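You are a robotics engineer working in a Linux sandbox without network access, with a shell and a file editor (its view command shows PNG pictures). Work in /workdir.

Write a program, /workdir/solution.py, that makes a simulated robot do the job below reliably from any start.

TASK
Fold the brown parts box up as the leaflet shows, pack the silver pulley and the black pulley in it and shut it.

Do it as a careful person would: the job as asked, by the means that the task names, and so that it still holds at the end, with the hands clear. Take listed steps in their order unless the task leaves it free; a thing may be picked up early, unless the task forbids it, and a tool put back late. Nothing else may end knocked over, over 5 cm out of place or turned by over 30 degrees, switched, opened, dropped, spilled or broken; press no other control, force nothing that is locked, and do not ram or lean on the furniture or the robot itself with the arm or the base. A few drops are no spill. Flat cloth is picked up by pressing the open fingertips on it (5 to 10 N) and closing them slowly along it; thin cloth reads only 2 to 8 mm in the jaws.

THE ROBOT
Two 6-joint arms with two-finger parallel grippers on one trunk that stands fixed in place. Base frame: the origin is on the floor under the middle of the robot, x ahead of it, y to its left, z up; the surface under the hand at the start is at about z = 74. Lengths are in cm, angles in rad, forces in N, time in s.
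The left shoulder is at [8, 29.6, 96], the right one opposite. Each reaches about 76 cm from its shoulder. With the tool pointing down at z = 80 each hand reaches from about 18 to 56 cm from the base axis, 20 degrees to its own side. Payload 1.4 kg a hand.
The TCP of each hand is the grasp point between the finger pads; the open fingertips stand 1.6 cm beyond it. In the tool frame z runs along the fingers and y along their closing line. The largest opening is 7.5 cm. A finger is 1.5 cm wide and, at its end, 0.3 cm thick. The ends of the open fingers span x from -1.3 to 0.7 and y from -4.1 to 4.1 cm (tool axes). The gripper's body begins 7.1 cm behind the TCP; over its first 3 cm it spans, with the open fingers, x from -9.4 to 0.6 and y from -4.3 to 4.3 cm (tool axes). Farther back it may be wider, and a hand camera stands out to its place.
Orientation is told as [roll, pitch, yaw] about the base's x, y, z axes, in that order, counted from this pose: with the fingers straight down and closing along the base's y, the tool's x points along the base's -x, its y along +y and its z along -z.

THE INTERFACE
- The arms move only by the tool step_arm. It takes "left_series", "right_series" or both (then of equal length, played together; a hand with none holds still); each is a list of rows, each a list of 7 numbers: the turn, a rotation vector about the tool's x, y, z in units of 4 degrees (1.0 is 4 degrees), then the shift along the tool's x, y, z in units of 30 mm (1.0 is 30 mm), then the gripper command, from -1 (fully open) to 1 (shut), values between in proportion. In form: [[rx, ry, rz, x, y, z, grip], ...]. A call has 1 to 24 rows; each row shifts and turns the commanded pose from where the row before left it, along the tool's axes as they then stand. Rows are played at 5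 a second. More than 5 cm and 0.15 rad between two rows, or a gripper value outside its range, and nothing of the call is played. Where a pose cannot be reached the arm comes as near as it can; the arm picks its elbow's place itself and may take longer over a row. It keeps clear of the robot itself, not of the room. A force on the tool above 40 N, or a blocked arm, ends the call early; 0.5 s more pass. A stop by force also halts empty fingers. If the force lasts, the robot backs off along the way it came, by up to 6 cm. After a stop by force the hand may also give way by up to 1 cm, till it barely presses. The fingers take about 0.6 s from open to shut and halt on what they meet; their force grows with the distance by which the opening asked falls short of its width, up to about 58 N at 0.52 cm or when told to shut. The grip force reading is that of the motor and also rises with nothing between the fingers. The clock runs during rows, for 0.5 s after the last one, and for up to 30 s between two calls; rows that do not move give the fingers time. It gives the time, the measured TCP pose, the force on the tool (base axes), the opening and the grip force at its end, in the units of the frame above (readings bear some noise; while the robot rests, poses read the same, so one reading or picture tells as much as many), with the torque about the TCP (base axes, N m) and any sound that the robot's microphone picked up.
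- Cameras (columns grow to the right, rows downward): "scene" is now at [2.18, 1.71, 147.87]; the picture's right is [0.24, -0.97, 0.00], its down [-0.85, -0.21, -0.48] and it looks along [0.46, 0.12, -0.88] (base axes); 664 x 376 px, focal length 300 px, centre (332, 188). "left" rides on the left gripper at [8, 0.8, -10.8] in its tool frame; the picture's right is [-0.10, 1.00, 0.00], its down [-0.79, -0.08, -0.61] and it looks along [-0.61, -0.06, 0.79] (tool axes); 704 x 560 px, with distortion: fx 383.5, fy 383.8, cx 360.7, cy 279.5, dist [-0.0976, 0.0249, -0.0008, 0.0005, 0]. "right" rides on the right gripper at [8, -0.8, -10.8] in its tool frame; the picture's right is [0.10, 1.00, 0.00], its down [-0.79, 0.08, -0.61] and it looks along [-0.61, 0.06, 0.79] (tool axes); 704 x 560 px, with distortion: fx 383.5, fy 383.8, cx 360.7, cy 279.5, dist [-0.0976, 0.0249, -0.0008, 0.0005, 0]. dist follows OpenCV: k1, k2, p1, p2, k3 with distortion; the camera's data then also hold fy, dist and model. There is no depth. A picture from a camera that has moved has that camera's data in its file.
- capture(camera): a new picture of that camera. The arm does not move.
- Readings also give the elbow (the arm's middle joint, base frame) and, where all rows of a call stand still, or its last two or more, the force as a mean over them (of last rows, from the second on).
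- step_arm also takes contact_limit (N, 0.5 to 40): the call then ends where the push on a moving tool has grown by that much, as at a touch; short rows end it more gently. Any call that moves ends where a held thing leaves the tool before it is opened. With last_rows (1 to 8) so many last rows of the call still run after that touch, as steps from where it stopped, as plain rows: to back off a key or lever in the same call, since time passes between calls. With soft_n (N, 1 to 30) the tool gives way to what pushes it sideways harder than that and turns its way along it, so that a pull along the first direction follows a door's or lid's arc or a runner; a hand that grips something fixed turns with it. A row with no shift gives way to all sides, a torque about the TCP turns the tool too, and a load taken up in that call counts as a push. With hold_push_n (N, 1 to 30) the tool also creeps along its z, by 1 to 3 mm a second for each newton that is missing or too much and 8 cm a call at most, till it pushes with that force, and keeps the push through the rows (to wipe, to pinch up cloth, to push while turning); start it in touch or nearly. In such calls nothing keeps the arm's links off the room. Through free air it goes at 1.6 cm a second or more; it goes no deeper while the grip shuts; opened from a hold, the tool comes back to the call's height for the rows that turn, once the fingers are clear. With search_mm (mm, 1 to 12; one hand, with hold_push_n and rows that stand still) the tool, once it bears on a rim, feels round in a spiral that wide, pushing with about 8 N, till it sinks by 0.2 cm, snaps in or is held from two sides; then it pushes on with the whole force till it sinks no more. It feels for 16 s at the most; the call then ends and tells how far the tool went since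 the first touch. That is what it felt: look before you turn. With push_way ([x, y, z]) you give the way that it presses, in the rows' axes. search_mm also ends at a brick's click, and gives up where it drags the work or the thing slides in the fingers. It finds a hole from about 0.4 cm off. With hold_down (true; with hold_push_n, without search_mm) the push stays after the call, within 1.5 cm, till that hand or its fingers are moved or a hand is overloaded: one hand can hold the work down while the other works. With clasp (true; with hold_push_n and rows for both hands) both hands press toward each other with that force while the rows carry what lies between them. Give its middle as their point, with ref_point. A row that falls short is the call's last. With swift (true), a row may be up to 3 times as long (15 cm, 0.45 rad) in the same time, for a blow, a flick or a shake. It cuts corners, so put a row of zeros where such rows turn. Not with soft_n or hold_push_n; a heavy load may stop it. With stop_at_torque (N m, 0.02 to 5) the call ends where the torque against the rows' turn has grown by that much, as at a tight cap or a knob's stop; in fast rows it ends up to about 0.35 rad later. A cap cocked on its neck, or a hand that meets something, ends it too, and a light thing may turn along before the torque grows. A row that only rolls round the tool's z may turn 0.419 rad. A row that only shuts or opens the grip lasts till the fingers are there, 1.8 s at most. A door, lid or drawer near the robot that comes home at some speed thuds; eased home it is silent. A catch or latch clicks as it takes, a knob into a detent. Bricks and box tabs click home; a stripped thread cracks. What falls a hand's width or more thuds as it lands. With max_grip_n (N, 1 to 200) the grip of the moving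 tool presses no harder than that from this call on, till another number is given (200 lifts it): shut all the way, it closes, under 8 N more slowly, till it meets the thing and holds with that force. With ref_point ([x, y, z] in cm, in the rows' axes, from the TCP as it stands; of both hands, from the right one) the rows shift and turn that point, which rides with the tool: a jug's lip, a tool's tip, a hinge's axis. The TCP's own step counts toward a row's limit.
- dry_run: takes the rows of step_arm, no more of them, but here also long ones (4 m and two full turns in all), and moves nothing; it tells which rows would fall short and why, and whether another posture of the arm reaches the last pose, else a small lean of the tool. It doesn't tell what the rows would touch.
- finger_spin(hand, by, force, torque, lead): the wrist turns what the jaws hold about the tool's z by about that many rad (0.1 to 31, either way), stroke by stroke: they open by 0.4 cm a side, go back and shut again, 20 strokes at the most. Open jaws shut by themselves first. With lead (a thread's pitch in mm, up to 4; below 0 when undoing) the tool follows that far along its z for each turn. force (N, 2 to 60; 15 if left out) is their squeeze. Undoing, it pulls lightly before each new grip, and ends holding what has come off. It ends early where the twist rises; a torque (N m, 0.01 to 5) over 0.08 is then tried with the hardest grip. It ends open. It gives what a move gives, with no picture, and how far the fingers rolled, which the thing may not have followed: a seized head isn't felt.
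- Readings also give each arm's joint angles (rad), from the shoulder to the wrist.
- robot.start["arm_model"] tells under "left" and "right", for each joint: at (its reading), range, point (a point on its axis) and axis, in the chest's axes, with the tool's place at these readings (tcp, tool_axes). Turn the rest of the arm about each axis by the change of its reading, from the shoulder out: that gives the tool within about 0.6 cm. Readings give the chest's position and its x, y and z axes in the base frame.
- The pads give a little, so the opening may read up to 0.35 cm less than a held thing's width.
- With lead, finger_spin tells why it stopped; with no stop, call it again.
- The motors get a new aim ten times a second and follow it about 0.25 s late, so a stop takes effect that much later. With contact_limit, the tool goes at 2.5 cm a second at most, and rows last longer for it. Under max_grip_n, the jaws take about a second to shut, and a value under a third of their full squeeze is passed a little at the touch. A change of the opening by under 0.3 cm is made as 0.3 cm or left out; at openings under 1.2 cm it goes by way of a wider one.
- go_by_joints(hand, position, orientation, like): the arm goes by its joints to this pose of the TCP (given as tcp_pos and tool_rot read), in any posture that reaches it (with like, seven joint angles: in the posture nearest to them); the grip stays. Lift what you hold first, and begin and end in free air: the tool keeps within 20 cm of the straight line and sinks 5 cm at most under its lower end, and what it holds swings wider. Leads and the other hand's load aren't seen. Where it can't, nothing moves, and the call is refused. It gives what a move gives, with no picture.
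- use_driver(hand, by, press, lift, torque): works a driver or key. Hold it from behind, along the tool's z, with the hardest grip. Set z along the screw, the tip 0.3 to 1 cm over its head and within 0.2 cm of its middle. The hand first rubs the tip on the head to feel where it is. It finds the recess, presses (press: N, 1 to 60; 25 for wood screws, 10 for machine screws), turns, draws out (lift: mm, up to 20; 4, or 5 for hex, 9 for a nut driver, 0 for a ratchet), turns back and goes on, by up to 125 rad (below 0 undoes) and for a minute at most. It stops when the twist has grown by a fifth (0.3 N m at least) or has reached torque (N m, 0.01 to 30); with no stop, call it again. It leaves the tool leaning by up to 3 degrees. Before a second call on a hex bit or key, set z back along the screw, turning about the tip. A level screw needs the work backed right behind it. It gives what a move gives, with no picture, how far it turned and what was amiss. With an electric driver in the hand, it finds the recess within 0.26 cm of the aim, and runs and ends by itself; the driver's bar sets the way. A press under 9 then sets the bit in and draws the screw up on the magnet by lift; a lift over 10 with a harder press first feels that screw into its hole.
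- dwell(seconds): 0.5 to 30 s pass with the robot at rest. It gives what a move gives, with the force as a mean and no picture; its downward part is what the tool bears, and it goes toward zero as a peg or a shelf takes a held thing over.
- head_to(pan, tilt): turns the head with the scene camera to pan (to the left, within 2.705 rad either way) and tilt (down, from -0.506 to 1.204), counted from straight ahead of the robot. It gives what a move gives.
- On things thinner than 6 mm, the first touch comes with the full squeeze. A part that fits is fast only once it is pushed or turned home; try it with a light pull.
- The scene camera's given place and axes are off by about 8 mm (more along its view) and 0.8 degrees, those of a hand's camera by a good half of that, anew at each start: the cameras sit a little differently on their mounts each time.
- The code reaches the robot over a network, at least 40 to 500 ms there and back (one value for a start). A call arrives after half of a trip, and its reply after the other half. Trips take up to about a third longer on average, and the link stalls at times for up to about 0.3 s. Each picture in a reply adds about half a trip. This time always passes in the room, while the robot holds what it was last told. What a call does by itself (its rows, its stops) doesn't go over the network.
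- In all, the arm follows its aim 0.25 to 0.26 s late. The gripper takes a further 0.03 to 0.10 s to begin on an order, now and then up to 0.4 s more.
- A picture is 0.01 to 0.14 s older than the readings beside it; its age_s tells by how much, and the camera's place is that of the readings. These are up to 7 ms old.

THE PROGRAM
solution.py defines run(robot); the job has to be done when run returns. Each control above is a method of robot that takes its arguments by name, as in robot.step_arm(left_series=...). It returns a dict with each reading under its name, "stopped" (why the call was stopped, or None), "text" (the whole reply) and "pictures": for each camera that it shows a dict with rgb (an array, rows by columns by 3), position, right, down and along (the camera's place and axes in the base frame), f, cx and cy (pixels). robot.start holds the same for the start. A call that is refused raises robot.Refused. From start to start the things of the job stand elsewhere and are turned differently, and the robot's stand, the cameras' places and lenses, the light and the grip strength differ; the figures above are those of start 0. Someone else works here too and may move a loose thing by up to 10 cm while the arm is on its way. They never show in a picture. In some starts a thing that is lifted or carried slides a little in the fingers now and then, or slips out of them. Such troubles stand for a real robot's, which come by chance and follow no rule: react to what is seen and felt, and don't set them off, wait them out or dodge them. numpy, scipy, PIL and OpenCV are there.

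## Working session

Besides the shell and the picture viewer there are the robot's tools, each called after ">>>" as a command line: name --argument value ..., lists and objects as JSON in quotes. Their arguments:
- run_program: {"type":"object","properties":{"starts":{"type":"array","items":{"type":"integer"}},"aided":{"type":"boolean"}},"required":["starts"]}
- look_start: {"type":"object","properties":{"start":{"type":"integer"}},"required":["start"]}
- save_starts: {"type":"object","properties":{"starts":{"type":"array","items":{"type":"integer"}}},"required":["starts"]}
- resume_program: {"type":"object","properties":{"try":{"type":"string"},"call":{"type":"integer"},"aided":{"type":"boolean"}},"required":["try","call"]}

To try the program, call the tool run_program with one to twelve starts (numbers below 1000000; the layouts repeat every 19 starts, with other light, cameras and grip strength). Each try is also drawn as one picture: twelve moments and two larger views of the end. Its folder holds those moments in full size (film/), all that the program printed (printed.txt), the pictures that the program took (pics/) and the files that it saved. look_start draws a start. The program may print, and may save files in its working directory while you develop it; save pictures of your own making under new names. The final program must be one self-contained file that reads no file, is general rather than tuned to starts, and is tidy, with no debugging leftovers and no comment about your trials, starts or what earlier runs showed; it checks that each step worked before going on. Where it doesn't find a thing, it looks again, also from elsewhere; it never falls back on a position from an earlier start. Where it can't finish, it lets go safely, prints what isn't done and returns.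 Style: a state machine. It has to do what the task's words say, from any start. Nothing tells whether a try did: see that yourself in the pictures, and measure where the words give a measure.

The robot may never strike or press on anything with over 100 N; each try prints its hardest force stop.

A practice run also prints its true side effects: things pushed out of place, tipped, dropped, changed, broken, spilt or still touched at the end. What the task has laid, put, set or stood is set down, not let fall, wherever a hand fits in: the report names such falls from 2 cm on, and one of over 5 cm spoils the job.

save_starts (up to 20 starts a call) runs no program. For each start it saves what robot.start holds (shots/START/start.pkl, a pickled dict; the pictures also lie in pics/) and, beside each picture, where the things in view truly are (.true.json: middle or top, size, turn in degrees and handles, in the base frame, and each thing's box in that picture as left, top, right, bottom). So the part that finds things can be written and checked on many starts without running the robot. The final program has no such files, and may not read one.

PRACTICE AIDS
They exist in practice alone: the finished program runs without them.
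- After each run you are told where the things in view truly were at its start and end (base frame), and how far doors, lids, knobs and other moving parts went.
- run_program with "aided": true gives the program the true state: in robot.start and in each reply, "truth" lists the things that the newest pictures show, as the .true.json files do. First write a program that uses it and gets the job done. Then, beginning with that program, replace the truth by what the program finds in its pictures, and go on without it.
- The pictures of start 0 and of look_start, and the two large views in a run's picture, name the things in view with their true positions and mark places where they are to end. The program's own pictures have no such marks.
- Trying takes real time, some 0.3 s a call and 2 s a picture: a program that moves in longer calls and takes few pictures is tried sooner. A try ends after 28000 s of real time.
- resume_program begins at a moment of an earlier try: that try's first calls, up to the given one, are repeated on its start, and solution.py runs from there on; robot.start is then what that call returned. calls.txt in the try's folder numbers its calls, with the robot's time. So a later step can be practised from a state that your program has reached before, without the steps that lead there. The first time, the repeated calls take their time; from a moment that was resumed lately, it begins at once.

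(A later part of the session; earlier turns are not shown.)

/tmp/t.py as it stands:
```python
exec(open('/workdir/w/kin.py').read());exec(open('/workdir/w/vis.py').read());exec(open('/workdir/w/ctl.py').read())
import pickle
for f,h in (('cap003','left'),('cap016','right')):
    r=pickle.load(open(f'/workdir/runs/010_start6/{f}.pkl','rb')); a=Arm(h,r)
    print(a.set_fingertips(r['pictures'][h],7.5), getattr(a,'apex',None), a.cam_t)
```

```bash
cd /workdir; cat s/c_rig.py; cat s/x_dev.py s/t.py
```

```text
# ---------------------------------------------------------------- moving the arms

OPEN = 7.5
RESTING = vec(-0.45, -0.1, 1.75, 1.25, math.pi / 2, 0)  # joint angles of a parked arm
MOST_GIVE = vec(0.16, 0.16, 0.16, 0.2, 0.2, 0.2)      # how far beyond its place a joint may be aimed, in rad
# tip: the middle between the fingertips; push: their force in N; at: where that acts, from the tip
Way = namedtuple('Way', 'tip R width push rows at', defaults=(None, NONE, 1, NONE))


def shifted(way, by): return way._replace(tip=way.tip + by)


class Setback(Exception):
    """A step did not go as planned."""


class Arm:
    """One arm: what it was told, what it reads and how its readings differ from the truth."""

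    def __init__(self, hand, reply):
        self.hand = hand
        along, right = unit([-8, -0.8 * SIGN[hand], 10.43]), unit([-0.1 * SIGN[hand], 1, 0])
        self.mount = Frame(np.stack([right, np.cross(along, right), along], 1), vec(8, 0.8 * SIGN[hand], -10.8))
        self.eye, self.apexes = self.mount, []
        self.offset, self.shift = np.zeros(6), np.zeros(3)
        self.read(reply)
        self.width = self.opening
        self.stand_still()

    def read(self, reply):
        R = Rotation.from_euler('xyz', reply[self.hand + '_tool_rot']).as_matrix() @ DOWN
        self.reading = vec(*reply[self.hand + '_tcp_pos']), R
        self.q, _, self.spheres = inverse(self.hand, *self.reading)
        self.opening, self.squeeze, self.force = reply[self.hand + '_width'], reply[self.hand + '_gripper_force'], vec(*reply[self.hand + '_ft_force'])

    def stand_still(self):
        self.aim, self.goal, self.push, self.trim, self.in_step = self.reading, self.actual(), NONE, NONE, False

    def actual(self, q=None):
        """Fingertips and tool axes at these joint readings."""
        tcp, R, _ = forward(self.hand, (self.q if q is None else q) + self.offset)
        return tcp + R @ TIP + self.shift, R

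    def posture(self, tip, R):
        """Joint readings, margin and spheres of the arm with its fingertips there."""
        q, margin, spheres = inverse(self.hand, tip - self.shift - R @ TIP, R)
        q = q - self.offset
        return q, np.minimum(margin, np.minimum(q - LOWEST, HIGHEST - q).min(-1)), spheres

    def give(self, q, push, at):
        """How far the soft joints yield under a push."""
        return forward(self.hand, q)[2].T @ np.r_[push, np.cross(at, push)] / 100 / STIFFNESS

    def command(self, tip, R, push, at):
        """The pose to ask for, so that the joints exert the push. The robot refuses one that would meet its body,
        so a hand that presses down close to the body also pushes away from it."""
        q = self.posture(tip + self.trim, R)[0]
        for away in np.arange(0, 0.25 * abs(push[2]) + 0.01, 0.3):
            give = self.give(q, push, at) + self.give(q, X * away, NONE)
            pose = forward(self.hand, np.clip(q + give / max(1, np.abs(give / MOST_GIVE).max()), LOWEST + 0.02, HIGHEST - 0.02))[:2]
            if gap_to_body(inverse(self.hand, *pose)[2]) > 1.2:
                break
        return pose

    def lag(self):
        """By how much the big joints stand off their aim, beyond what the force on the tool explains."""
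        return np.abs(inverse(self.hand, *self.aim)[0] - self.q + self.give(self.q, self.force, NONE))[:3].max()

    def camera(self):
        tip, R = self.actual()
        return Frame(R @ self.eye.R, tip + R @ (self.eye.p - TIP))

    def forget(self, everything):
        if everything:
            self.offset, self.shift, self.eye = np.zeros(6), NONE, self.mount
            self.stand_still()

    def find_fingertips(self, view):
        """Note where the middle between the open fingertips lies in the camera's own frame."""
        half, camera = self.opening / 2 + 0.1, view.camera
        seen = [finger_apex(view.rgb, view.project(camera.out(self.mount.into(APEX + Y * side * half)))) for side in (-1, 1)]
        if all(pixel is not None for pixel in seen):
            rays = view.rays(seen) @ camera.R
            depths = np.linalg.lstsq(self.mount.R @ rays.T * [-1, 1], 2 * half * Y, rcond=None)[0]
            self.apexes.append(depths @ rays / 2)

    def calibrate(self, sightings):
        """Fit the errors of the joints and of the camera's mount to (joint readings, true frame of the camera)."""
        apex = np.median(self.apexes or [self.mount.into(APEX)], 0)

        def misfit(v):
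            parts = [v / vec(0.05, 0.015, 0.015, 0.04, 0.04, 0.03, 3, 3, 3, 0.008, 0.008, 0.008)]
            for q, camera in sightings:
                tcp, R, _ = forward(self.hand, q + v[:6])
                parts += [(camera.out(apex) - tcp - R @ APEX - v[6:9]) / 0.08, rotvec(camera.R @ (R @ turn(v[9:]) @ self.mount.R).T) / 0.003]
            return np.concatenate(parts)
        fit, goal = least_squares(misfit, np.zeros(12), loss='soft_l1', f_scale=2), self.posture(*self.goal)[0]
        self.offset, self.shift, R = fit.x[:6], fit.x[6:9], turn(fit.x[9:]) @ self.mount.R
        self.eye, self.goal = Frame(R, APEX - R @ apex), self.actual(goal)


class Rig:
    """Both arms, moved by fingertip poses."""

    def __init__(self, robot):
        self.robot = robot
        self.arms = {hand: Arm(hand, robot.start) for hand in SIGN}
        self.bench, self.clicks, self.clock = None, 0, robot.start['clock']

    def call(self, name, **arguments):
        try:
            reply = getattr(self.robot, name)(**arguments)
        except self.robot.Refused as refusal:
            raise Setback(f'{name} was refused: {refusal}')
        self.clicks += reply['text'].count('click')
        self.clock = reply.get('clock', self.clock)
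        for arm in self.arms.values():
            if arm.hand + '_tcp_pos' in reply:
                arm.read(reply)
        return reply

    def wait(self, seconds): self.call('dwell', seconds=seconds)

    def room(self, hand, tip, R):
        """How comfortably an arm takes a pose (below 0: not at all), and its spheres."""
        _, margin, spheres = self.arms[hand].posture(tip, R)
        # A pose under the table stands for a hand that presses on it.
        held_up = spheres + self.arms[hand].shift + Z * np.maximum(TABLE - tip[..., None, 2:], 0)
        gap = np.minimum(gap_to_body(spheres), (held_up[..., 2] - RADII - TABLE + 1)[..., BULK].min(-1))
        if self.bench:
            gap = np.minimum(gap, (self.bench.gap(held_up) - RADII).min(-1))
        return np.minimum(margin, gap / 10), spheres

    def move(self, ways, frame=BASE, pace=3.0, **options):
        """Take the fingertips of one or both hands through their ways, given in that frame."""
        tracks = {}
        for hand, path in ways.items():
            arm, tracks[hand] = self.arms[hand], []
            for way in path:
                (tip0, R0), tip, R, push = arm.goal, frame.out(way.tip), frame.R @ way.R, frame.R @ way.push
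                spin, width = rotvec(R0.T @ R), arm.width if way.width is None else way.width
                n = math.ceil(max(np.linalg.norm(tip - tip0) / pace, np.linalg.norm(spin) / (0.04 * pace),
                                  np.linalg.norm(push - arm.push) / 3, way.rows) - 1e-6)
                for t in np.arange(1, n + 1) / n:
                    pose = arm.command(tip0 + t * (tip - tip0), R0 @ turn(t * spin), arm.push + t * (push - arm.push), frame.R @ way.at)
                    tracks[hand].append((*pose, arm.width + t * (width - arm.width)))
                arm.goal, arm.push, arm.width = (tip, R), push, width
        self.play(tracks, **options)

    def play(self, tracks, **options):
        """Send lists of commanded poses and openings as rows."""
        count = max(map(len, tracks.values()))
        queue = [{hand: track[min(i, len(track) - 1)] for hand, track in tracks.items()} for i in range(count)]
        while queue:
            series, sources = {hand: [] for hand in queue[0]}, []
            for i, targets in enumerate(queue):
                while len(sources) < 24 and (not sources or sources[-1] != (i, True)):
                    sources.append((i, all([self.add_row(series[hand], self.arms[hand], *targets[hand]) for hand in series])))
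            reply = self.call('step_arm', **{hand + '_series': rows for hand, rows in series.items()}, **options)
            if 'left the tool' in reply['text']:
                # A panel has sprung from between the fingers, which makes both arms forget what they were told.
                row = int(reply['text'].split('stopped in row ')[1].split()[0]) if 'stopped in row ' in reply['text'] else len(sources)
                targets, *queue = queue[sources[row - 1][0]:]
                for hand, arm in self.arms.items():
                    if hand in targets or arm.push.any():
                        self.tell(hand, *targets.get(hand, arm.aim)[:2])
                    else:
                        arm.stand_still()
            elif reply['stopped'] or 'short by' in reply['text'] or 'out of reach' in reply['text']:
                for arm in self.arms.values():
                    arm.stand_still()
                if not reply['stopped']:
                    for hand, arm in self.arms.items():
                        self.tell(hand, *arm.aim)
                raise Setback(f'the move was cut short ({reply["stopped"] or "out of reach"})')
            else:
                queue = queue[sources[-1][0] + sources[-1][1]:]
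                for hand, arm in self.arms.items():
                    if arm.push.any() and arm.lag() > 0.07:
                        self.tell(hand, *arm.aim)

    @staticmethod
    def add_row(rows, arm, tcp, R, width):
        """Append the longest row toward a pose and tell whether it gets there."""
        shift, spin = arm.aim[1].T @ (tcp - arm.aim[0]), rotvec(arm.aim[1].T @ R)
        share = 1 / max(1, np.linalg.norm(shift) / 4.5, np.linalg.norm(spin) / 0.14)
        grip = np.clip(1 - 2 * width / OPEN, -1, 1)
        rows.append([float(v) for v in (*spin * share / math.radians(4), *shift * share / 3, grip)])
        arm.aim = arm.aim[0] + arm.aim[1] @ shift * share, arm.aim[1] @ turn(spin * share)
        return share == 1

    def tell(self, hand, tcp, R):
        """Give an arm its pose outright, so that the pose which the next rows count from is known."""
        self.call('go_by_joints', hand=hand, position=tcp.tolist(), orientation=Rotation.from_matrix(R @ DOWN).as_euler('xyz').tolist())
        self.arms[hand].aim, self.arms[hand].in_step = (tcp, R), True

    def get_in_step(self, hand):
        arm = self.arms[hand]
        q = np.clip(arm.q - vec(0, 0.06, 0, 0, 0, 0), LOWEST + 0.08, HIGHEST - 0.08)
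        self.tell(hand, *forward(hand, q)[:2])
        arm.goal, arm.push = arm.actual(q), NONE

    def route(self, hand, start, end, height):
        """Joint readings from one posture to another, arched up to that height over the table."""
        arm = self.arms[hand]
        (tip0, _), (tip1, _) = arm.actual(start), arm.actual(end)
        length = np.linalg.norm(tip1 - tip0) + 10 * np.abs(end - start)[3:].max()
        n, route = max(2, math.ceil(max(length / 2.6, np.abs(end - start).max() / 0.09))), []
        for t in np.arange(1, n + 1) / n:
            q = start + t * (end - start)
            tip = arm.actual(q)[0]
            least = min(max(TABLE + height, min(tip0[2], tip1[2])), tip0[2] + 1.5 * t * length, tip1[2] + 1.5 * (1 - t) * length)
            q[1] -= max(0, least - tip[2]) / np.linalg.norm((tip - shoulder(hand))[:2])
            route.append(np.clip(q, LOWEST + 0.02, HIGHEST - 0.02))
        return route

    def travel(self, hand, tip, R, width=None, frame=BASE, height=10):
        """Go through free air to a pose, by way of the resting posture where the direct way is tight."""
        self.travel_to_posture(hand, self.arms[hand].posture(frame.out(tip), frame.R @ R)[0], width, height)

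    def travel_to_posture(self, hand, end, width=None, height=10):
        arm, other = self.arms[hand], self.arms[OTHER[hand]]
        if not arm.in_step:
            self.get_in_step(hand)
        start = arm.posture(*arm.goal)[0]
        beside = inverse(other.hand, *other.aim)[2]

        def ease(route):
            room, spheres = self.room(hand, *map(np.array, zip(*map(arm.actual, route))))
            return min(room.min(), rooms_between(spheres, beside[None])[0], 0.1) - 0.0002 * len(route)

        def backed_off(q):
            tip, R = arm.actual(q)
            return [arm.posture(tip + offset, R)[0] for offset in (vec(0, 10 * SIGN[hand], 2), vec(-6, 8 * SIGN[hand], 2), vec(7, 8 * SIGN[hand], 2), 6 * Z)]
        route = self.route(hand, start, end, height)
        if ease(route) < 0.08:
            tucked = [np.r_[q[0], RESTING[1:4], q[4:]] for q in (start, end)]
            vias = [[q] for q in backed_off(start) + backed_off(end)] + [tucked, [tucked[0], RESTING, tucked[1]]]
            route = max([route] + [sum((self.route(hand, a, b, height) for a, b in zip([start] + via, via + [end])), []) for via in vias], key=ease)
        arm.width = arm.width if width is None else width
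        arm.goal, arm.push, arm.trim = arm.actual(end), NONE, NONE
        self.play({hand: [(*forward(hand, q)[:2], arm.width) for q in route]})

    def park(self, hand, height=10):
        arm = self.arms[hand]
        if np.abs(arm.q - RESTING).max() > 0.1:
            self.travel_to_posture(hand, RESTING, max(arm.width, 1.5), height)

    def retreat(self, hand):
        """Draw a hand back from what it touches, by the way that leaves the most room."""
        arm, other = self.arms[hand], self.arms[OTHER[hand]]
        tip, R = arm.actual()

        def ease(back):
            room, spheres = self.room(hand, tip + np.outer((0.3, 0.6, 1), back), np.array([R] * 3))
            return min(room.min(), rooms_between(spheres, other.spheres[None])[0], 0.06) + 0.002 * (back[2] - back @ R[:, 2]) - 0.002 * np.linalg.norm(back)
        back = max([7 * unit(way + 0.6 * aside) for way in (Z, -R[:, 2]) for aside in (NONE, X, -X, Y, -Y)], key=ease)
        arm.trim, width = NONE, min(OPEN, arm.opening + 1.5 * (arm.opening > 0.2))
        self.move({hand: [Way(tip, R, width, rows=5), Way(tip + back, R, rows=6)]}, max_grip_n=200)

    def rest(self):
        """Park both arms, the outer one first."""
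        for hand in sorted(SIGN, key=lambda hand: -SIGN[hand] * self.arms[hand].reading[0][1]):
            self.park(hand)
import pickle, glob, copy
np.set_printoptions(precision=2,suppress=True,linewidth=200)
SHORT={'left side':'LS','right side':'RS','left front ear':'LFE','right front ear':'RFE','left back ear':'LBE','right back ear':'RBE','front wall':'FW','wall top':'WT','inner wall':'IW','back wall':'BW','lid':'LID','left wing':'LW','right wing':'RW','flap':'FL'}
QUIET=[]
_print=print
def print(*a,**k):
    if OFFLINE: _print(*a,**k)
    else:
        with open('log.txt','a') as f: _print(*a,file=f,**k)
OFFLINE='OFFLINE' in globals()
STD=('clock','left_','right_','chest','head pan','left joints','right joints','stops so far')
def notes(r): return ' | '.join(l for l in r['text'].split('\n') if not l.startswith(STD))
def true_state(r):
    A={}; box=None; P={}
    for t in r.get('truth') or []:
        n=t['name']; m=n[16:].replace('lid ','') if n[16:]!='lid' else 'lid'
        if n=='brown parts box': box=(*t['centre'],t['yaw'],t['tilt'])
        elif m in SHORT: A[m]=t['now']
        elif 'pulley' in n: P[n.split()[0]]=t['centre']
    return box,A,P
def true_frame(r):
    T={t['name']:t for t in r.get('truth') or []}; a=[];b=[]
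    for n,k,v in (('','centre',(0,0)),(' left side','pivot',(-9.15,0)),(' right side','pivot',(9.15,0)),(' front wall','pivot',(0,-8.16)),(' back wall','pivot',(0,8.16))):
        n='brown parts box'+n
        if n in T: a.append(complex(*v)); b.append(complex(*T[n][k][:2]))
    if len(a)<2: return None
    a=np.array(a);b=np.array(b); z=np.sum((b-b.mean())*np.conj(a-a.mean())); z/=abs(z); c=b.mean()-z*a.mean()
    return Frame.on_table(c.real,c.imag,math.degrees(np.angle(z)))
def true_text(r):
    box,A,P=true_state(r)
    return ' '.join(f'{SHORT[k]}={A[k]:.0f}' for k in SHORT if k in A and abs(A[k])>1.5 and SHORT[k] not in QUIET)+' B'+str(box).replace(' ','')
class DevJob(Job):
    verbose=False; snap=False; limit=1900
    def __init__(s,robot,run=None,k=0):
        super().__init__(robot); s.k=k; s.r=robot.start; s.states={}; call=s.rig.call
        def logged(name,**kw):
            try: r=call(name,**kw)
            finally: s.k+=1
            s.r={**s.r,**r}
            if name!='capture' and notes(r) and name!='go_by_joints': print('   NOTE',s.k,notes(r)[:250],*[(a.q,inverse(h,*a.aim)[0],a.push) for h,a in s.arms.items() if h+'_series' in kw and ('reach' in r['text'] or 'blocked' in r['text'])])
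            if name=='step_arm':
                for h in SIGN:
                    F=np.array(r[h+'_ft_force'])
                    if s.arms[h].lag()>0.045: print('   LAG',s.k,h,'%.3f'%s.arms[h].lag(),F.round(0),s.arms[h].push.round(0))
                    if np.linalg.norm(F)>34: print('   force',s.k,h,F.round(0),s.arms[h].push.round(0))
            if s.k>s.limit: raise SystemExit('too many calls')
            if s.verbose and name=="step_arm": s.show(*[h for h in SIGN if h+"_series" in kw and s.box.into(s.arms[h].goal[0])[2]<5.9 and not (h=='left' and s.verbose==2)])
            if s.snap and name=="step_arm":
                for h in SIGN:
                    if h+"_series" in kw and s.box.into(s.arms[h].goal[0])[2]<2.5:
                        k=s.k; cv2.imwrite(f'snap_{k:04d}.png',logged('capture',camera=h)['pictures'][h]['rgb'][...,::-1])
            return r
        s.rig.call=logged
        if run: s.restore(run,k)
    def show(s,*hands):
        for h in hands:
            a=s.arms[h]; tip,R=a.actual()
            print(' ',s.k,h[0],'to',s.box.into(a.goal[0]),'err',(tip-a.goal[0])@s.box.R,(np.degrees(rotvec(R@a.goal[1].T))@s.box.R).round(1),'w%.1f/%.1f g%.1f'%(a.opening,a.width,a.squeeze),'F',(np.array(s.r[h+'_ft_force'])@s.box.R).round(0),true_text(s.r).replace(',74.2','').replace(',74.1',''))
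    def mark(s,label=''):
        if hasattr(s,'stop') and s.stop in label: s.limit=s.k
        if not OFFLINE and label in ('upright','clamped','backed','pulled','tucked','pressed','rolled'):
            for c in ('scene','right'): s.rig.call('capture',camera=c)
        s.states[s.k]=copy.deepcopy(plain(({h:dict(a.__dict__) for h,a in s.arms.items()},{k:v for k,v in s.__dict__.items() if k not in('rig','arms','r','states','k','verbose','raw','tA','tB')},s.rig.bench)))
        pickle.dump(s.states,open('states2.pkl','wb')); print('MARK',s.k,label,'t=%.0f'%s.r['clock'],true_text(s.r))
    def restore(s,run,k):
        A,D,s.rig.bench=unplain(pickle.load(open(glob.glob(f'/workdir/runs/{run}*/states2.pkl')[0],'rb')))[k]; s.__dict__.update(D)
        if s.home is not None and not isinstance(s.home,Frame): s.home=Frame.on_table(*s.home)
        for h in A: s.arms[h].__dict__.update({'trim':NONE,**A[h]})
    def note(s,*a): print(s.k,*[round(float(v),2) if isinstance(v,float) else v for v in a],true_text(s.r) if a[0]=='held' else '')
    trust=False
    def view(s,camera):
        v=super().view(camera); s.raw.append(dict(cam=camera,pic=dict(s.r['pictures'][camera]),eye=v.camera)); s.tA.update(true_state(s.r)[1]); s.tB=true_frame(s.r) or s.tB
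        return v
    raw=[]; tA={}; tB=None
    def sense(s,hand=None,changed=()):
        s.raw=[]; s.tA={}; before=(s.box,dict(s.angles))
        try: views=super().sense(hand,changed)
        finally: pickle.dump(plain(dict(raw=s.raw,before=before,changed=changed,box=s.tB,angles=s.tA)),open(f'sense_{s.k:03d}.pkl','wb'))
        bad={k:(s.angles[k],v) for k,v in s.tA.items() if abs(s.angles[k]-v)>3.5}
        if 'wall top' in s.tA and 'inner wall' in s.tA and abs(s.hem()-s.tA['wall top']-s.tA['inner wall'])>4: bad.update({k:(s.angles[k],s.tA[k]) for k in('wall top','inner wall')})
        sh=Shape(s.angles); ag=[v.agreement(sh)[0] for v in views]
        bad={k:v for k,v in bad.items() if abs(v[0]-v[1])>(5 if k in [c[0] for c in changed] else 12)}
        if bad or changed or s.verbose or ag[0].mean()<0.25: print('  see',s.k,hand,(s.tB.into(s.box.p) if s.tB else None),' '.join('%d/%.2f'%(len(a),a.mean()) for a in ag if len(a)),*[f'{SHORT[n]}={s.angles[n]:.0f}' for n,_,_ in changed],*[f'BAD {SHORT[k]} {a:.0f} true {b:.0f}' for k,(a,b) in bad.items()])
        if s.trust:
            if 'wall top' in s.tA and 'inner wall' in s.tA and abs(s.angles['wall top']-s.tA['wall top'])>7: s.angles.update({k:s.tA[k] for k in('wall top','inner wall')}); bad.pop('wall top',0); bad.pop('inner wall',0)
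            for k,(a,b) in bad.items():
                if abs(a-b)>7: s.angles[k]=b
        return views
    def drag(s,goal):
        super().drag(goal); s.mark('dragged')
    def truth(s):
        s.rig.call('capture',camera='scene'); s.box=true_frame(s.r) or s.box; s.angles.update(true_state(s.r)[1])
    def calibrate(s,hand,height):
        super().calibrate(hand,height); s.note('  true box',s.tB and s.tB.into(s.box.p),s.tB and s.box.yaw-s.tB.yaw)
    def set_scene(s):
        s.scene=None; s.truth(); v=s.view('scene'); v.play=vec(.015,.015,.06,1.5,1.5,1); fit_box([v],s.angles,dict.fromkeys(s.angles,0.01),(24,12,6,3,2))
        s.scene=Frame(s.box.R@v.box.R.T@v.camera.R,s.box.out(v.box.into(v.camera.p)))
def plain(o):
    if isinstance(o,Bench): return ('@nt','mkbench',[plain(o.__dict__)])
    if isinstance(o,tuple) and hasattr(o,'_fields'): return ('@nt',type(o).__name__,[plain(v) for v in o])
    if isinstance(o,dict): return {k:plain(v) for k,v in o.items()}
    if isinstance(o,(list,tuple)): return type(o)(plain(v) for v in o)
    return o
def unplain(o):
    if isinstance(o,tuple) and len(o)==3 and isinstance(o[0],str) and o[0]=='@nt': return globals()[o[1]](*[unplain(v) for v in o[2]])
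    if isinstance(o,dict): return {k:unplain(v) for k,v in o.items()}
    if isinstance(o,(list,tuple)): return type(o)(unplain(v) for v in o)
    return o
def mkbench(d):
    b=Bench.__new__(Bench); b.__dict__.update(d); return b


def _wrap(f):
    def g(s,*a):
        s.verbose=True
        try: return f(s,*a)
        finally: s.verbose=False
    return g
for _n in ('raise_front','roll_hem','press_hem'): setattr(DevJob,_n,_wrap(getattr(Job,_n)))
def _safe(f):
    def g(s,*a):
        try: return f(s,*a)
        except Setback: raise
        except Exception as e: print('DEVERR',f.__name__,repr(e))
    return g
for _n in ('mark','note','show'): setattr(DevJob,_n,_safe(getattr(DevJob,_n)))
def run(robot):
    j=DevJob(robot); j.limit=2200
    try: j.run()
    except SystemExit as e: print(e)
```

```bash
cd /workdir; cat s/e_ways.py s/f_base.py
```

```text
# ---------------------------------------------------------------- the job

ROLL = 36           # how far a hand leans over a panel that it folds, in degrees
COMFORT = 0.13      # least joint margin of a planned pose, in rad
LEAST_ROOM = 0.04
GRIP_HEIGHT = 0.6   # of the fingertips over the underside of a pulley
BRIDGE = 0.66       # width of the wall top
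UPRIGHT = 110       # the lid's swing from which a push on it no longer slides the box
HANDOVER = 153      # the lid's swing at which one hand takes it over from the other
SEATS = [(-3.7, 1.2, CARD), (3.1, -1.0, CARD)]      # of the pulleys in the box
FLAT = dict.fromkeys(NAMES[1:], 0.0)
PATIENCE = 5        # setbacks in one state
LONGEST = 1600      # seconds in one state, after which a setback ends the job


class Pinch:
    """One finger stands on the card `inset` inside a crease; the other takes the panel beyond it by its edge."""

    def __init__(self, fold, hand, along, flip, pitch):
        self.fold, self.hand, self.out = fold, hand, vec(*fold.outward, 0)
        self.axis = np.cross(self.out, Z)
        self.point = vec(*fold.point, CARD) + along * self.axis
        self.R = tool(math.degrees(math.atan2(self.out[1], self.out[0])) - 90 + 180 * flip, pitch)
        self.inset, self.level = 3.0, 0.0

    def way(self, roll, width, press=0.0, rows=1, jaws=None, lift=0.0):
        Q = about(self.axis, roll)
        tip = self.point - self.inset * self.out + Q @ (self.out * width / 2 + Z * tip_drop(self.R, 0)) + Z * lift
        return Way(tip, Q @ self.R, width if jaws is None else jaws, press * (0.3 * sind(roll) * self.out - Z), rows,
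                   Q @ self.out * -width / 2 * (roll > 0))

    def standing(self, roll, width, press=0.0, draw=0.0, rows=1, jaws=None, lift=0.0):
        """All the load on the inner finger; the roll counts from the level at which the outer one meets the edge."""
        way = self.way(roll, width, 0, rows, jaws, lift)
        return way._replace(R=about(self.axis, self.level) @ way.R, push=-Z * press - self.out * draw, at=-self.out * width / 2)

    def keys(self, flat):
        """The extreme poses of the work on a panel; a flat one is taken with wider jaws."""
        return [self.way(0, 6, lift=7), self.way(-6, 7.4 if flat else 6, lift=-2), self.way(ROLL + 4, 4, lift=-4), self.way(0, 6), self.way(ROLL, 4)]

    def edge(self, angle, short=0.0):
        """How far out from the crease and how high over the card the panel's outer face is, that short of its edge."""
        along = self.fold.length - short
        return along * cosd(angle) + CARD / 2 * sind(angle), along * sind(angle) - CARD / 2 * (1 + cosd(angle))

    def bearing(self, angle, short, roll, width, push, rows):
        """The outer fingertip alone on the panel, that short of its edge."""
        Q, (out, up) = about(self.axis, roll), self.edge(angle, short)
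        return Way(self.point + self.out * out + Z * up + Q @ (Z * tip_drop(self.R, 0) - self.out * width / 2), Q @ self.R, width, push, rows)

    def fingertip_short(self):
        """How far short of the edge of a panel that leans over the outer fingertip gets."""
        return max(0.9, self.fold.length - CARD - self.inset * sind(ROLL))

    def holding(self, roll, width, height):
        """The angle of a panel whose edge is held that high on the outer finger; this also tells the true inset."""
        angle = math.degrees(math.asin(min(1, (width * sind(roll) + height * cosd(roll) + CARD) / self.fold.length)))
        self.inset = np.clip(width * cosd(roll) - height * sind(roll) - self.edge(angle)[0], 0.9, self.inset)
        return angle

    def course(self, now, height, angle):
        """Rolls and openings that take the panel over to an angle. Its edge keeps its place on the finger for as long as friction holds it."""
        short, angles = self.fingertip_short(), np.linspace(now + 5, angle, 16)
        free = min([at for at in angles if at - self.touching(at, height)[0] > 48] + [100])
        steps = [self.touching(at, np.interp(at, (free, 120), (height, short))) if at < 120 else self.touching(at, 0, short) for at in angles]
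        return np.minimum(steps, (ROLL, OPEN))

    def touching(self, angle, height, short=0.0):
        """Roll and opening at which that point of the panel lies that high on the outer finger."""
        out, up = self.edge(angle, short)
        span = math.hypot(self.inset + out, up)
        return math.degrees(math.atan2(up, self.inset + out) - math.asin(min(1, height / span))), math.sqrt(max(span ** 2 - height ** 2, 0))


# slack: how far along the crease a pinch may sit; load: the force that bears on the panel when it is bent right over;
# roll: the least roll of the hand after which a flat panel stays off the mat (the hem has two creases to share it)
Fold = namedtuple('Fold', 'point outward length slack load roll', defaults=(0, 21))
FOLDS = {'right side': Fold((9.15, 0), (1, 0), 3.92, 4, 23), 'left side': Fold((-9.15, 0), (-1, 0), 3.92, 4, 23),
         'wall top': Fold((0, -12.07), (0, -1), 4.4, 2.2, roll=30), 'front wall': Fold((0, -8.16), (0, -1), 4, 2),
         'right wing': Fold((8.68, 20.8), (1, 0), 3.14, 2.5), 'left wing': Fold((-8.68, 20.8), (-1, 0), 3.14, 2.5),
         'flap': Fold((0, 27.34), (0, 1), 3.16, 3)}
EARS = {'right front ear': (1, -1), 'right back ear': (1, 1), 'left back ear': (-1, 1), 'left front ear': (-1, -1)}


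FOOT = vec(0, -8.16, CARD / 2)      # the front wall's crease


def heading(angle): return vec(0, -cosd(angle), sind(angle))
def ridge(wall, top): return FOOT + 3.91 * heading(wall) + BRIDGE * heading(wall + top)


class Clamp:
    """One finger behind the front wall, the other over the hem that it carries."""
    HEIGHT = 2.5

    def __init__(self, hand, yaw, pitch, x): self.hand, self.R, self.x = hand, tool(yaw, pitch), x

    def way(self, wall, lean, width, push=NONE, rows=1, back=0.0, height=HEIGHT):
        """The outer fingertip that high up on the front wall."""
        Q, outer = about(X, lean), FOOT + X * self.x + height * heading(wall) + CARD / 2 * heading(wall - 90)
        return Way(outer + Q @ vec(0, width / 2, back + tip_drop(self.R, 0) / 2), Q @ self.R, width, push, rows)

    def before(self, back=0.0, rows=1):
        """The outer fingertip just over the mat, outside the front wall."""
        return self.way(12, 50, OPEN, rows=rows, back=back, height=5.8)

    def shut(self, lean=0, push=NONE, height=2.1, width=1): return self.way(90, lean, width, push, 5, height=height)._replace(width=0)

    def on_hem(self, hem, push=NONE, rows=1):
        """The front wall upright, and the hem bent by that angle."""
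        inner = ridge(90, min(hem, 90)) + np.interp(hem, (100, 145), (2.3, 3.3)) * heading(90 + hem) + CARD / 2 * heading(hem)
        span, lean = inner[1] - FOOT[1] + CARD / 2, max(0, math.degrees(math.atan2(inner[2] - CARD / 2 - self.HEIGHT, inner[1] - FOOT[1] + CARD / 2)))
        Q, width = about(X, lean), span / cosd(lean)
        return Way(inner + X * self.x + Q @ vec(0, -width / 2, tip_drop(self.R, 0) / 2), Q @ self.R, width, push, rows)


def finger_corners(R, depth):
    """Corners of the shut fingers that far behind their end, from the middle of their end."""
    return np.array([[x * (0.7 + 0.8 * depth * (x < 0)), y * (0.3 + 0.2 * depth), -depth] for x in (-1, 1) for y in (-1, 1)]) @ R.T


class Sweep:
    """Shut fingertips against the outer face of an ear. An ear that is pushed by its upper edge jams on the floor,
    so the tips lead, start low and lift it over the first part of its way."""

    def __init__(self, name, hand, R, follow):
        (self.sx, self.sy), self.hand, self.R, self.follow = EARS[name], hand, R, follow
        self.up, self.inward = self.side_axes(80)

    def side_axes(self, side): return vec(self.sx * cosd(side), 0, sind(side)), vec(-self.sx * sind(side), 0, cosd(side))

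    def at_side(self, side, face, push=0.0, lift=0.0, rows=1):
        """Fingertips on the inner (1) or outer (-1) face of the ear's side wall, with the wall at that angle."""
        up, inward = self.side_axes(side)
        reach = (np.r_[finger_corners(self.R, 0), finger_corners(self.R, 1.2)] @ inward * -face).max()
        return Way(vec(self.sx * 9.15, self.sy * 5.5, CARD / 2 + lift) + up * 2.6 + inward * face * (reach + CARD / 2), self.R, 0.0, -inward * face * push, rows)

    def touch(self, angle, height):
        """Fingertips, tool axes, the ear's normal, and how much farther the fingers stand out at its upper edge than at their end."""
        along, normal = cosd(angle) * self.sy * Y + sind(angle) * self.inward, cosd(angle) * self.inward - sind(angle) * self.sy * Y
        R = rot_z(math.radians(self.sx * self.sy * self.follow * max(angle, 0))) @ self.R
        corners = np.r_[finger_corners(R, 0), finger_corners(R, 3.9 - height)]
        reach = corners @ normal
        lever = np.average(corners @ along, weights=np.exp(4 * reach))
        tip = vec(self.sx * 9.15, self.sy * 7.82, 0) + self.up * height + along * (3.4 - lever) - normal * (reach.max() + CARD / 2)
        return tip, R, normal, reach[4:].max() - reach[:4].max()

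    def way(self, angle, push=0.0, lift=0.0, rows=1, height=None):
        tip, R, normal, _ = self.touch(angle, height or np.interp(angle, (-25, 45, 105, 150), (1, 1.7, 2.1, 1.6)))
        return Way(tip + Z * lift, R, 0.0, normal * push, rows)

    def penalty(self): return sum(weight * max(0, self.touch(angle, 1.5)[3] + 0.15) for angle, weight in ((10, 0.15), (40, 0.08), (85, 0.08), (130, 0.03)))


def lid_frame(swing, crease):
    """The lid's frame when it has swung that far from the mat. Its own crease stays as it is till the back wall stands."""
    back = np.clip(swing - crease, 0, 90)
    return Shape({**FLAT, 'back wall': back, 'lid': swing - back}).frame('lid')


class Pusher(namedtuple('Pusher', 'hand yaw slant x crease')):
    """Shut fingertips behind the box."""

    def on_lid(self, swing, off=0.0):
        R, lid = about(X, -np.interp(swing, (80, 125), (self.slant, 45))) @ tool(self.yaw), lid_frame(swing, self.crease)
        reach = (np.r_[finger_corners(R, 0), finger_corners(R, 3)] @ lid.R[:, 2]).max()
        return Way(lid.out(vec(self.x, np.interp(swing, (25, 100, HANDOVER), (24, 25, 17.5)), -CARD / 2 - reach - off)), R, 0.0)

    def on_wall(self, x, off=NONE, push=0.0, rows=1):
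        R = about(X, -25) @ tool(self.yaw)
        return Way(vec(x, 8.16 + CARD / 2 - finger_corners(R, 0)[:, 1].min(), 2.4) + off, R, 0.0, -Y * push, rows)


class Guide(namedtuple('Guide', 'hand yaw pitch x')):
    """Open fingers, the rear one on the lid and the front one before the flap."""
    LEAN = 19

    def on_front(self, width, off=NONE, rows=1):
        R = tool(self.yaw, self.pitch)
        return Way(vec(0, FOOT[1] + BRIDGE / 2, 1.8 + tip_drop(R, 0)) + off, R, width, rows=rows)

    def way(self, swing, ahead=0.0, lift=0.0, roll=LEAN, pull=0.0, press=0.0, rows=1):
        lid, Q, R = lid_frame(swing, 0), about(X, 180 + roll), tool(self.yaw, self.pitch)
        rear = vec(self.x, 27.5 - OPEN / cosd(self.LEAN) + ahead, -CARD / 2 - tip_drop(R, 0))
        return Way(lid.out(rear - Q @ Y * OPEN / 2) + Z * lift, lid.R @ Q @ R, OPEN, lid.R @ vec(0, -pull, press), rows)


def grip_offset(R):
    """Where the fingertips are from the middle of the underside of a pulley that they hold."""
    return 0.9 * R[:, 2] * [1, 1, 0] + Z * (GRIP_HEIGHT + tip_drop(R, 0) / 2)


def upright_tools(leans=(0, 14, 27)):
    """Tool axes all round, upright and leaning every way, with the lean of each."""
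    return [(about(rot_z(math.radians(way)) @ X, lean) @ tool(yaw), lean) for yaw in range(0, 360, 30)
            for lean in leans for way in range(0, 360 if lean else 1, 45)]


class Job:
    def __init__(self, robot):
        self.rig = Rig(robot)
        self.arms = self.rig.arms
        self.box, self.angles = None, dict(FLAT)
        self.scene, self.home, self.load, self.seats, self.tried, self.tucked = None, None, None, [], [], False

    def obstacles(self):
        """Points along the raised edges of the box and round the pulleys in it."""
        return np.concatenate([Shape(self.angles).rims()] + [seat + ring(PULLEY_RADIUS, z) for seat in self.seats for z in (1, PULLEY_HEIGHT)])

    # ---- looking

    def view(self, camera):
        picture = self.rig.call('capture', camera=camera)['pictures'][camera]
        if camera in SIGN:
            return View(picture, self.arms[camera].camera(), self.box)
        axes = Rotation.from_matrix(np.array([picture['right'], picture['down'], picture['along']]).T).as_matrix()
        return View(picture, self.scene or Frame(axes, vec(*picture['position'])), self.box)

    def sense(self, hand=None, changed=()):
        """Update the box from the scene camera and a hand's camera; changed: (crease, least angle, greatest angle)."""
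        self.box = self.box.flat()
        views = [self.view(camera) for camera in ([hand] if hand else []) + ['scene']]
        unsure, fits = [name for name, _, _ in changed], []
        found = self.locate(views[-1], [self.box, search_box(views[-1], self.angles, 13, 36)], unsure)
        for first in self.placings(views[0], [self.box, found.flat()], unsure) if hand else [found]:
            views[-1].box, views[0].box, angles = found, first, self.angles
            for name, low, high in changed:
                angles = scan_angle(views, angles, name, low, high)
            angles = fit_box(views, angles, {name: 4 if abs(angle) > 2 or name in unsure else 0.5 for name, angle in angles.items()}, (6, 3, 2))
            fits.append((support(views, angles) - 15 * (views[0].box.p[2] - TABLE) ** 2 - 3 * len(fits), angles, views[0].box, views[-1].box))
        _, self.angles, views[0].box, views[-1].box = max(fits, key=lambda fit: fit[0])
        self.box = views[0].box if hand and apart(views[0].box, found.flat()) < 1.8 else views[-1].box.flat()
        return views

    def placings(self, view, guesses, unsure):
        """The different places at which fits of the box in a view end, from some guesses."""
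        places = []
        for reaches, view.box in product(((24, 12, 6, 3), (6, 3)), guesses):
            fit_box([view], self.angles, FIXED, reaches, unsure)
            places += [view.box] * all(apart(view.box, place) > 0.4 for place in places)
        return places

    def locate(self, view, guesses, unsure):
        """Fit the box in a view from each of some guesses, and keep the best fit; the first guess is preferred."""
        fits = []
        for i, view.box in enumerate(guesses):
            fit_box([view], self.angles, FIXED, (24, 12, 6, 3), unsure)
            fits.append((view.fit(self.angles, unsure) - 0.03 * i, view.box))
        view.box = max(fits, key=lambda fit: fit[0])[1]
        return view.box

    # ---- planning

    def rate(self, options, avoid=()):
        """options: (hand, ways, penalty); avoid: points to keep clear of. Returns the room that each leaves and the spheres of its arm."""
        tips, axes, widths = (np.array([[way[k] for way in ways] for _, ways, _ in options], float) for k in range(3))
        room, spheres = np.zeros(len(options)), np.zeros((*widths.shape, len(RADII), 3))
        for hand in SIGN:
            mine = np.array([option[0] == hand for option in options])
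            if mine.any():
                margins, spheres[mine] = self.rig.room(hand, self.box.out(tips[mine]), self.box.R @ axes[mine])
                room[mine] = margins.min(1)
        for i in np.nonzero((room > 0) & (len(avoid) > 0))[0]:
            room[i] = min(room[i], 0.08 + gap_to_hand(avoid, tips[i], axes[i], widths[i])[tips[i, :, 2] > 0].min() / 5)
        return room, spheres

    @staticmethod
    def worth(room, penalty): return np.where(room > LEAST_ROOM, np.minimum(room, 0.22) - 2 * np.maximum(0, COMFORT - room) - penalty, -np.inf)

    def best(self, options, avoid=()):
        worth = self.worth(self.rate(options, avoid)[0], [option[2] for option in options])
        return worth.max(), int(np.argmax(worth))

    def best_pair(self, first, second, avoid=(), second_avoid=()):
        """The best two options, one for each hand, that keep clear of each other."""
        (room, spheres), (room2, spheres2) = self.rate(first, avoid), self.rate(second, second_avoid)
        hands2, penalty2 = np.array([option[0] for option in second]), np.array([option[2] for option in second])
        best = (-np.inf, None)
        for i in np.argsort(-self.worth(room, [option[2] for option in first]))[:150]:
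            least, penalty = np.minimum(room[i], room2), first[i][2] + penalty2
            rivals = np.nonzero((hands2 != first[i][0]) & (self.worth(least, penalty) > best[0] + 0.003))[0]
            if len(rivals):
                worth = self.worth(np.minimum(least[rivals], rooms_between(spheres[i], spheres2[rivals])), penalty[rivals])
                best = max(best, (worth.max(), (i, rivals[np.argmax(worth)])), key=lambda b: b[0])
        return best

    def choose(self, plan, what, good=0.1):
        """The choice that a plan makes. Where it would be cramped, the box is first slid to a place that suits it."""
        (worth, choice), here = plan(), self.box
        if worth < good:
            best, place = worth + 0.04, None
            for self.box in self.places(here):
                merit = plan()[0] - 0.003 * apart(self.box, here)
                if merit > best:
                    best, place = merit, self.box
                if best > good + 0.03:
                    break
            self.box = here
            self.note('relocate', what, float(worth), place and (place.p[:2], place.yaw), float(best))
            if place:
                self.slide_to(place)
                worth, choice = plan()
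        if worth == -np.inf:
            raise Setback(f'the hands do not reach {what}')
        self.note('worth', what, float(worth))
        return choice

    def places(self, here):
        """Places within reach of both hands where the box fits, the nearest to home first."""
        places = [self.home]
        for y, yaw in product((2, 8, 14), (-16, -8, 0, 8, 16) if self.lid_is_flat() else (here.yaw,)):
            places += [place for x in np.arange(44, 31, -0.5) for place in [Frame.on_table(x, y, yaw)] if self.fits(place)][::6]
        return sorted(filter(self.fits, places), key=lambda place: apart(place, self.home))

    def lid_is_flat(self): return self.angles['back wall'] + self.angles['lid'] < 10

    def fits(self, box):
        """Whether the box would lie on the mat there, clear of the other things."""
        points = box.out(Shape(self.angles).points()[::6] * [1, 1, 0])
        return self.rig.bench.on_mat(points).min() > -0.5 and self.rig.bench.gap(points).min() > 1.2

    def pick(self, options, what, avoid=(), good=0.1): return self.choose(lambda: self.best(options, avoid), what, good)

    @staticmethod
    def holds(spots):
        """Options for holding the box down with open fingers on one of the spots."""
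        return [(hand, [Way(vec(*spot, CARD + tip_drop(R, OPEN)) + off, R, OPEN) for off in (-8 * R[:, 2], NONE, -3 * Z, -4 * R[:, 2])], 0.001 * abs(pitch))
                for yaw in range(0, 360, 30) for pitch in (-28, -14, 0, 12, 24) for R in [tool(yaw, pitch)] for spot in spots for hand in SIGN]

    def pick_with_holder(self, options, spots, what, avoid=(), good=0.05):
        """The best option together with a pose in which the other hand holds the box down."""
        holds, rims = self.holds(spots), Shape(self.angles).rims()
        i, j = self.choose(lambda: self.best_pair(options, holds, avoid, rims), what, good)
        return i, (holds[j][0], holds[j][1][1])

    # ---- basic moves

    def move(self, hand, ways, **options): self.rig.move({hand: ways}, self.box, **options)

    def steer(self, hand, ways, axes=(1, 1, 1), tries=1, most=1.6, **options):
        """Move, and trim the next moves by what the fingertips have missed along these axes of the box."""
        arm = self.arms[hand]
        for _ in range(tries):
            self.move(hand, ways, **options)
            miss = (arm.goal[0] - arm.actual()[0]) @ self.box.R * axes
            trim = arm.trim + self.box.R @ miss * 0.8
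            arm.trim, ways = trim / max(1, np.linalg.norm(trim) / most), [ways[-1]._replace(rows=2)]
            if np.linalg.norm(miss) < 0.15:
                break

    def approach(self, hand, way, height=10):
        self.box = self.box.flat()
        self.rig.travel(hand, way.tip, way.R, way.width, self.box, height)

    def hold_down(self, hand, way, press, slant=0.0):
        """Press on the card, straight down or by the share `slant` along the fingers."""
        tip, R = way.tip, way.R
        self.approach(hand, Way(tip - R[:, 2] * 8, R, way.width))
        self.steer(hand, [Way(tip - R[:, 2] * 5, R)])
        self.move(hand, [Way(tip - R[:, 2], R), Way(tip, R, rows=3), Way(tip, R, push=press * unit(slant * R[:, 2] - (1 - slant) * Z), rows=3)], max_grip_n=200)

    def let_go(self, hand):
        tip, R = self.arms[hand].goal
        self.rig.move({hand: [Way(tip, R, rows=3), Way(tip - R[:, 2], R, rows=2), Way(tip - R[:, 2] * 8, R)]})

    def slide_to(self, goal):
        for _ in range(5):
            if not self.lid_is_flat():
                goal = Frame(self.box.R, goal.p)
            before = apart(self.box, goal)
            if before < 1.2:
                break
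            self.drag(goal)
            if abs(apart(self.box, goal) - before) < 0.3:
                break

    def drag(self, goal):
        """Slide the box over the mat with fingertips pressed on it: with one hand, or with both to turn it."""
        press, rims, self.box = 11, self.obstacles(), self.box.flat()
        lid = ((0, 20), (4, 17), (-4, 17)) if self.lid_is_flat() else ()
        for share, both in ((1, True), (0.6, True), (1, False), (0.35, True), (0.7, False), (0.45, False), (0.25, False)):
            spin, shift = share * (goal.yaw - self.box.yaw), share * self.box.into(goal.p) * [1, 1, 0]
            if both and (abs(spin) < 3 or not lid):
                continue
            spin = spin if both else np.clip(spin, *np.linalg.norm(shift) * vec(-2, 2))

            def options(spots):
                return [(hand, [Way(t * shift + about(Z, t * spin) @ vec(*spot, CARD + tip_drop(R, OPEN) + dz), about(Z, t * spin) @ R, OPEN)
                                for t, dz in ((0, 0), (0, 7), (0.5, -1), (1.1, -1), (1, 7))], 0.001 * abs(pitch))
                        for yaw in range(0, 360, 30) for pitch in (-25, -12, 0, 15) for R in [tool(yaw, pitch)] for spot in spots for hand in SIGN]

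            def clear(options): return [option for option, room in zip(options, self.rate([(h, keys[:2], 0) for h, keys, _ in options], rims)[0]) if room > 0.1]
            lists = [clear(options(spots)) for spots in ([((0, 0), (0, -3), (3, -2), (-3, -2)), lid] if both else [((0, 0), (0, 3), (0, -4.5), (3, 0), (-3, 0)) + lid])]
            worth, choice = -np.inf, None
            if all(lists):
                worth, choice = self.best_pair(*lists) if both else self.best(*lists)
            if worth > 0.06:
                break
        if worth == -np.inf:
            raise Setback('the hands do not reach the box')
        plans = {options[i][0]: options[i][1] for options, i in zip(lists, np.atleast_1d(choice))}
        self.note('drag', share, both, float(worth), {h: k[0].tip for h, k in plans.items()})
        self.rig.rest()
        for hand, keys in plans.items():
            self.hold_down(hand, keys[0], press)
        ends = {hand: keys[-1].tip - Z * 7 for hand, keys in plans.items()}
        pulls = {hand: (ends[hand] - keys[0].tip) / max(2, np.linalg.norm(ends[hand] - keys[0].tip)) * 0.45 * press - Z * press for hand, keys in plans.items()}
        steps = np.linspace(0, 1, 3 + int(max(np.linalg.norm(ends[hand] - keys[0].tip) for hand, keys in plans.items()) + abs(spin) / 4))
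        self.rig.move({hand: [Way(t * shift + about(Z, t * spin) @ keys[0].tip, about(Z, t * spin) @ keys[0].R, push=pulls[hand], rows=1 if t else 4) for t in steps]
                       for hand, keys in plans.items()}, self.box)
        self.rig.move({hand: [Way(ends[hand], keys[-1].R, push=-Z * press / 2, rows=3)] for hand, keys in plans.items()}, self.box)
        for hand in plans:
            self.let_go(hand)
            self.rig.park(hand)
        self.box = Frame(self.box.R @ about(Z, 0.85 * spin), self.box.out(0.9 * shift))
        self.sense()
        print(f'  box slid to {self.box.p[0]:.1f}, {self.box.p[1]:.1f}, turned by {self.box.yaw:.0f} degrees')
```

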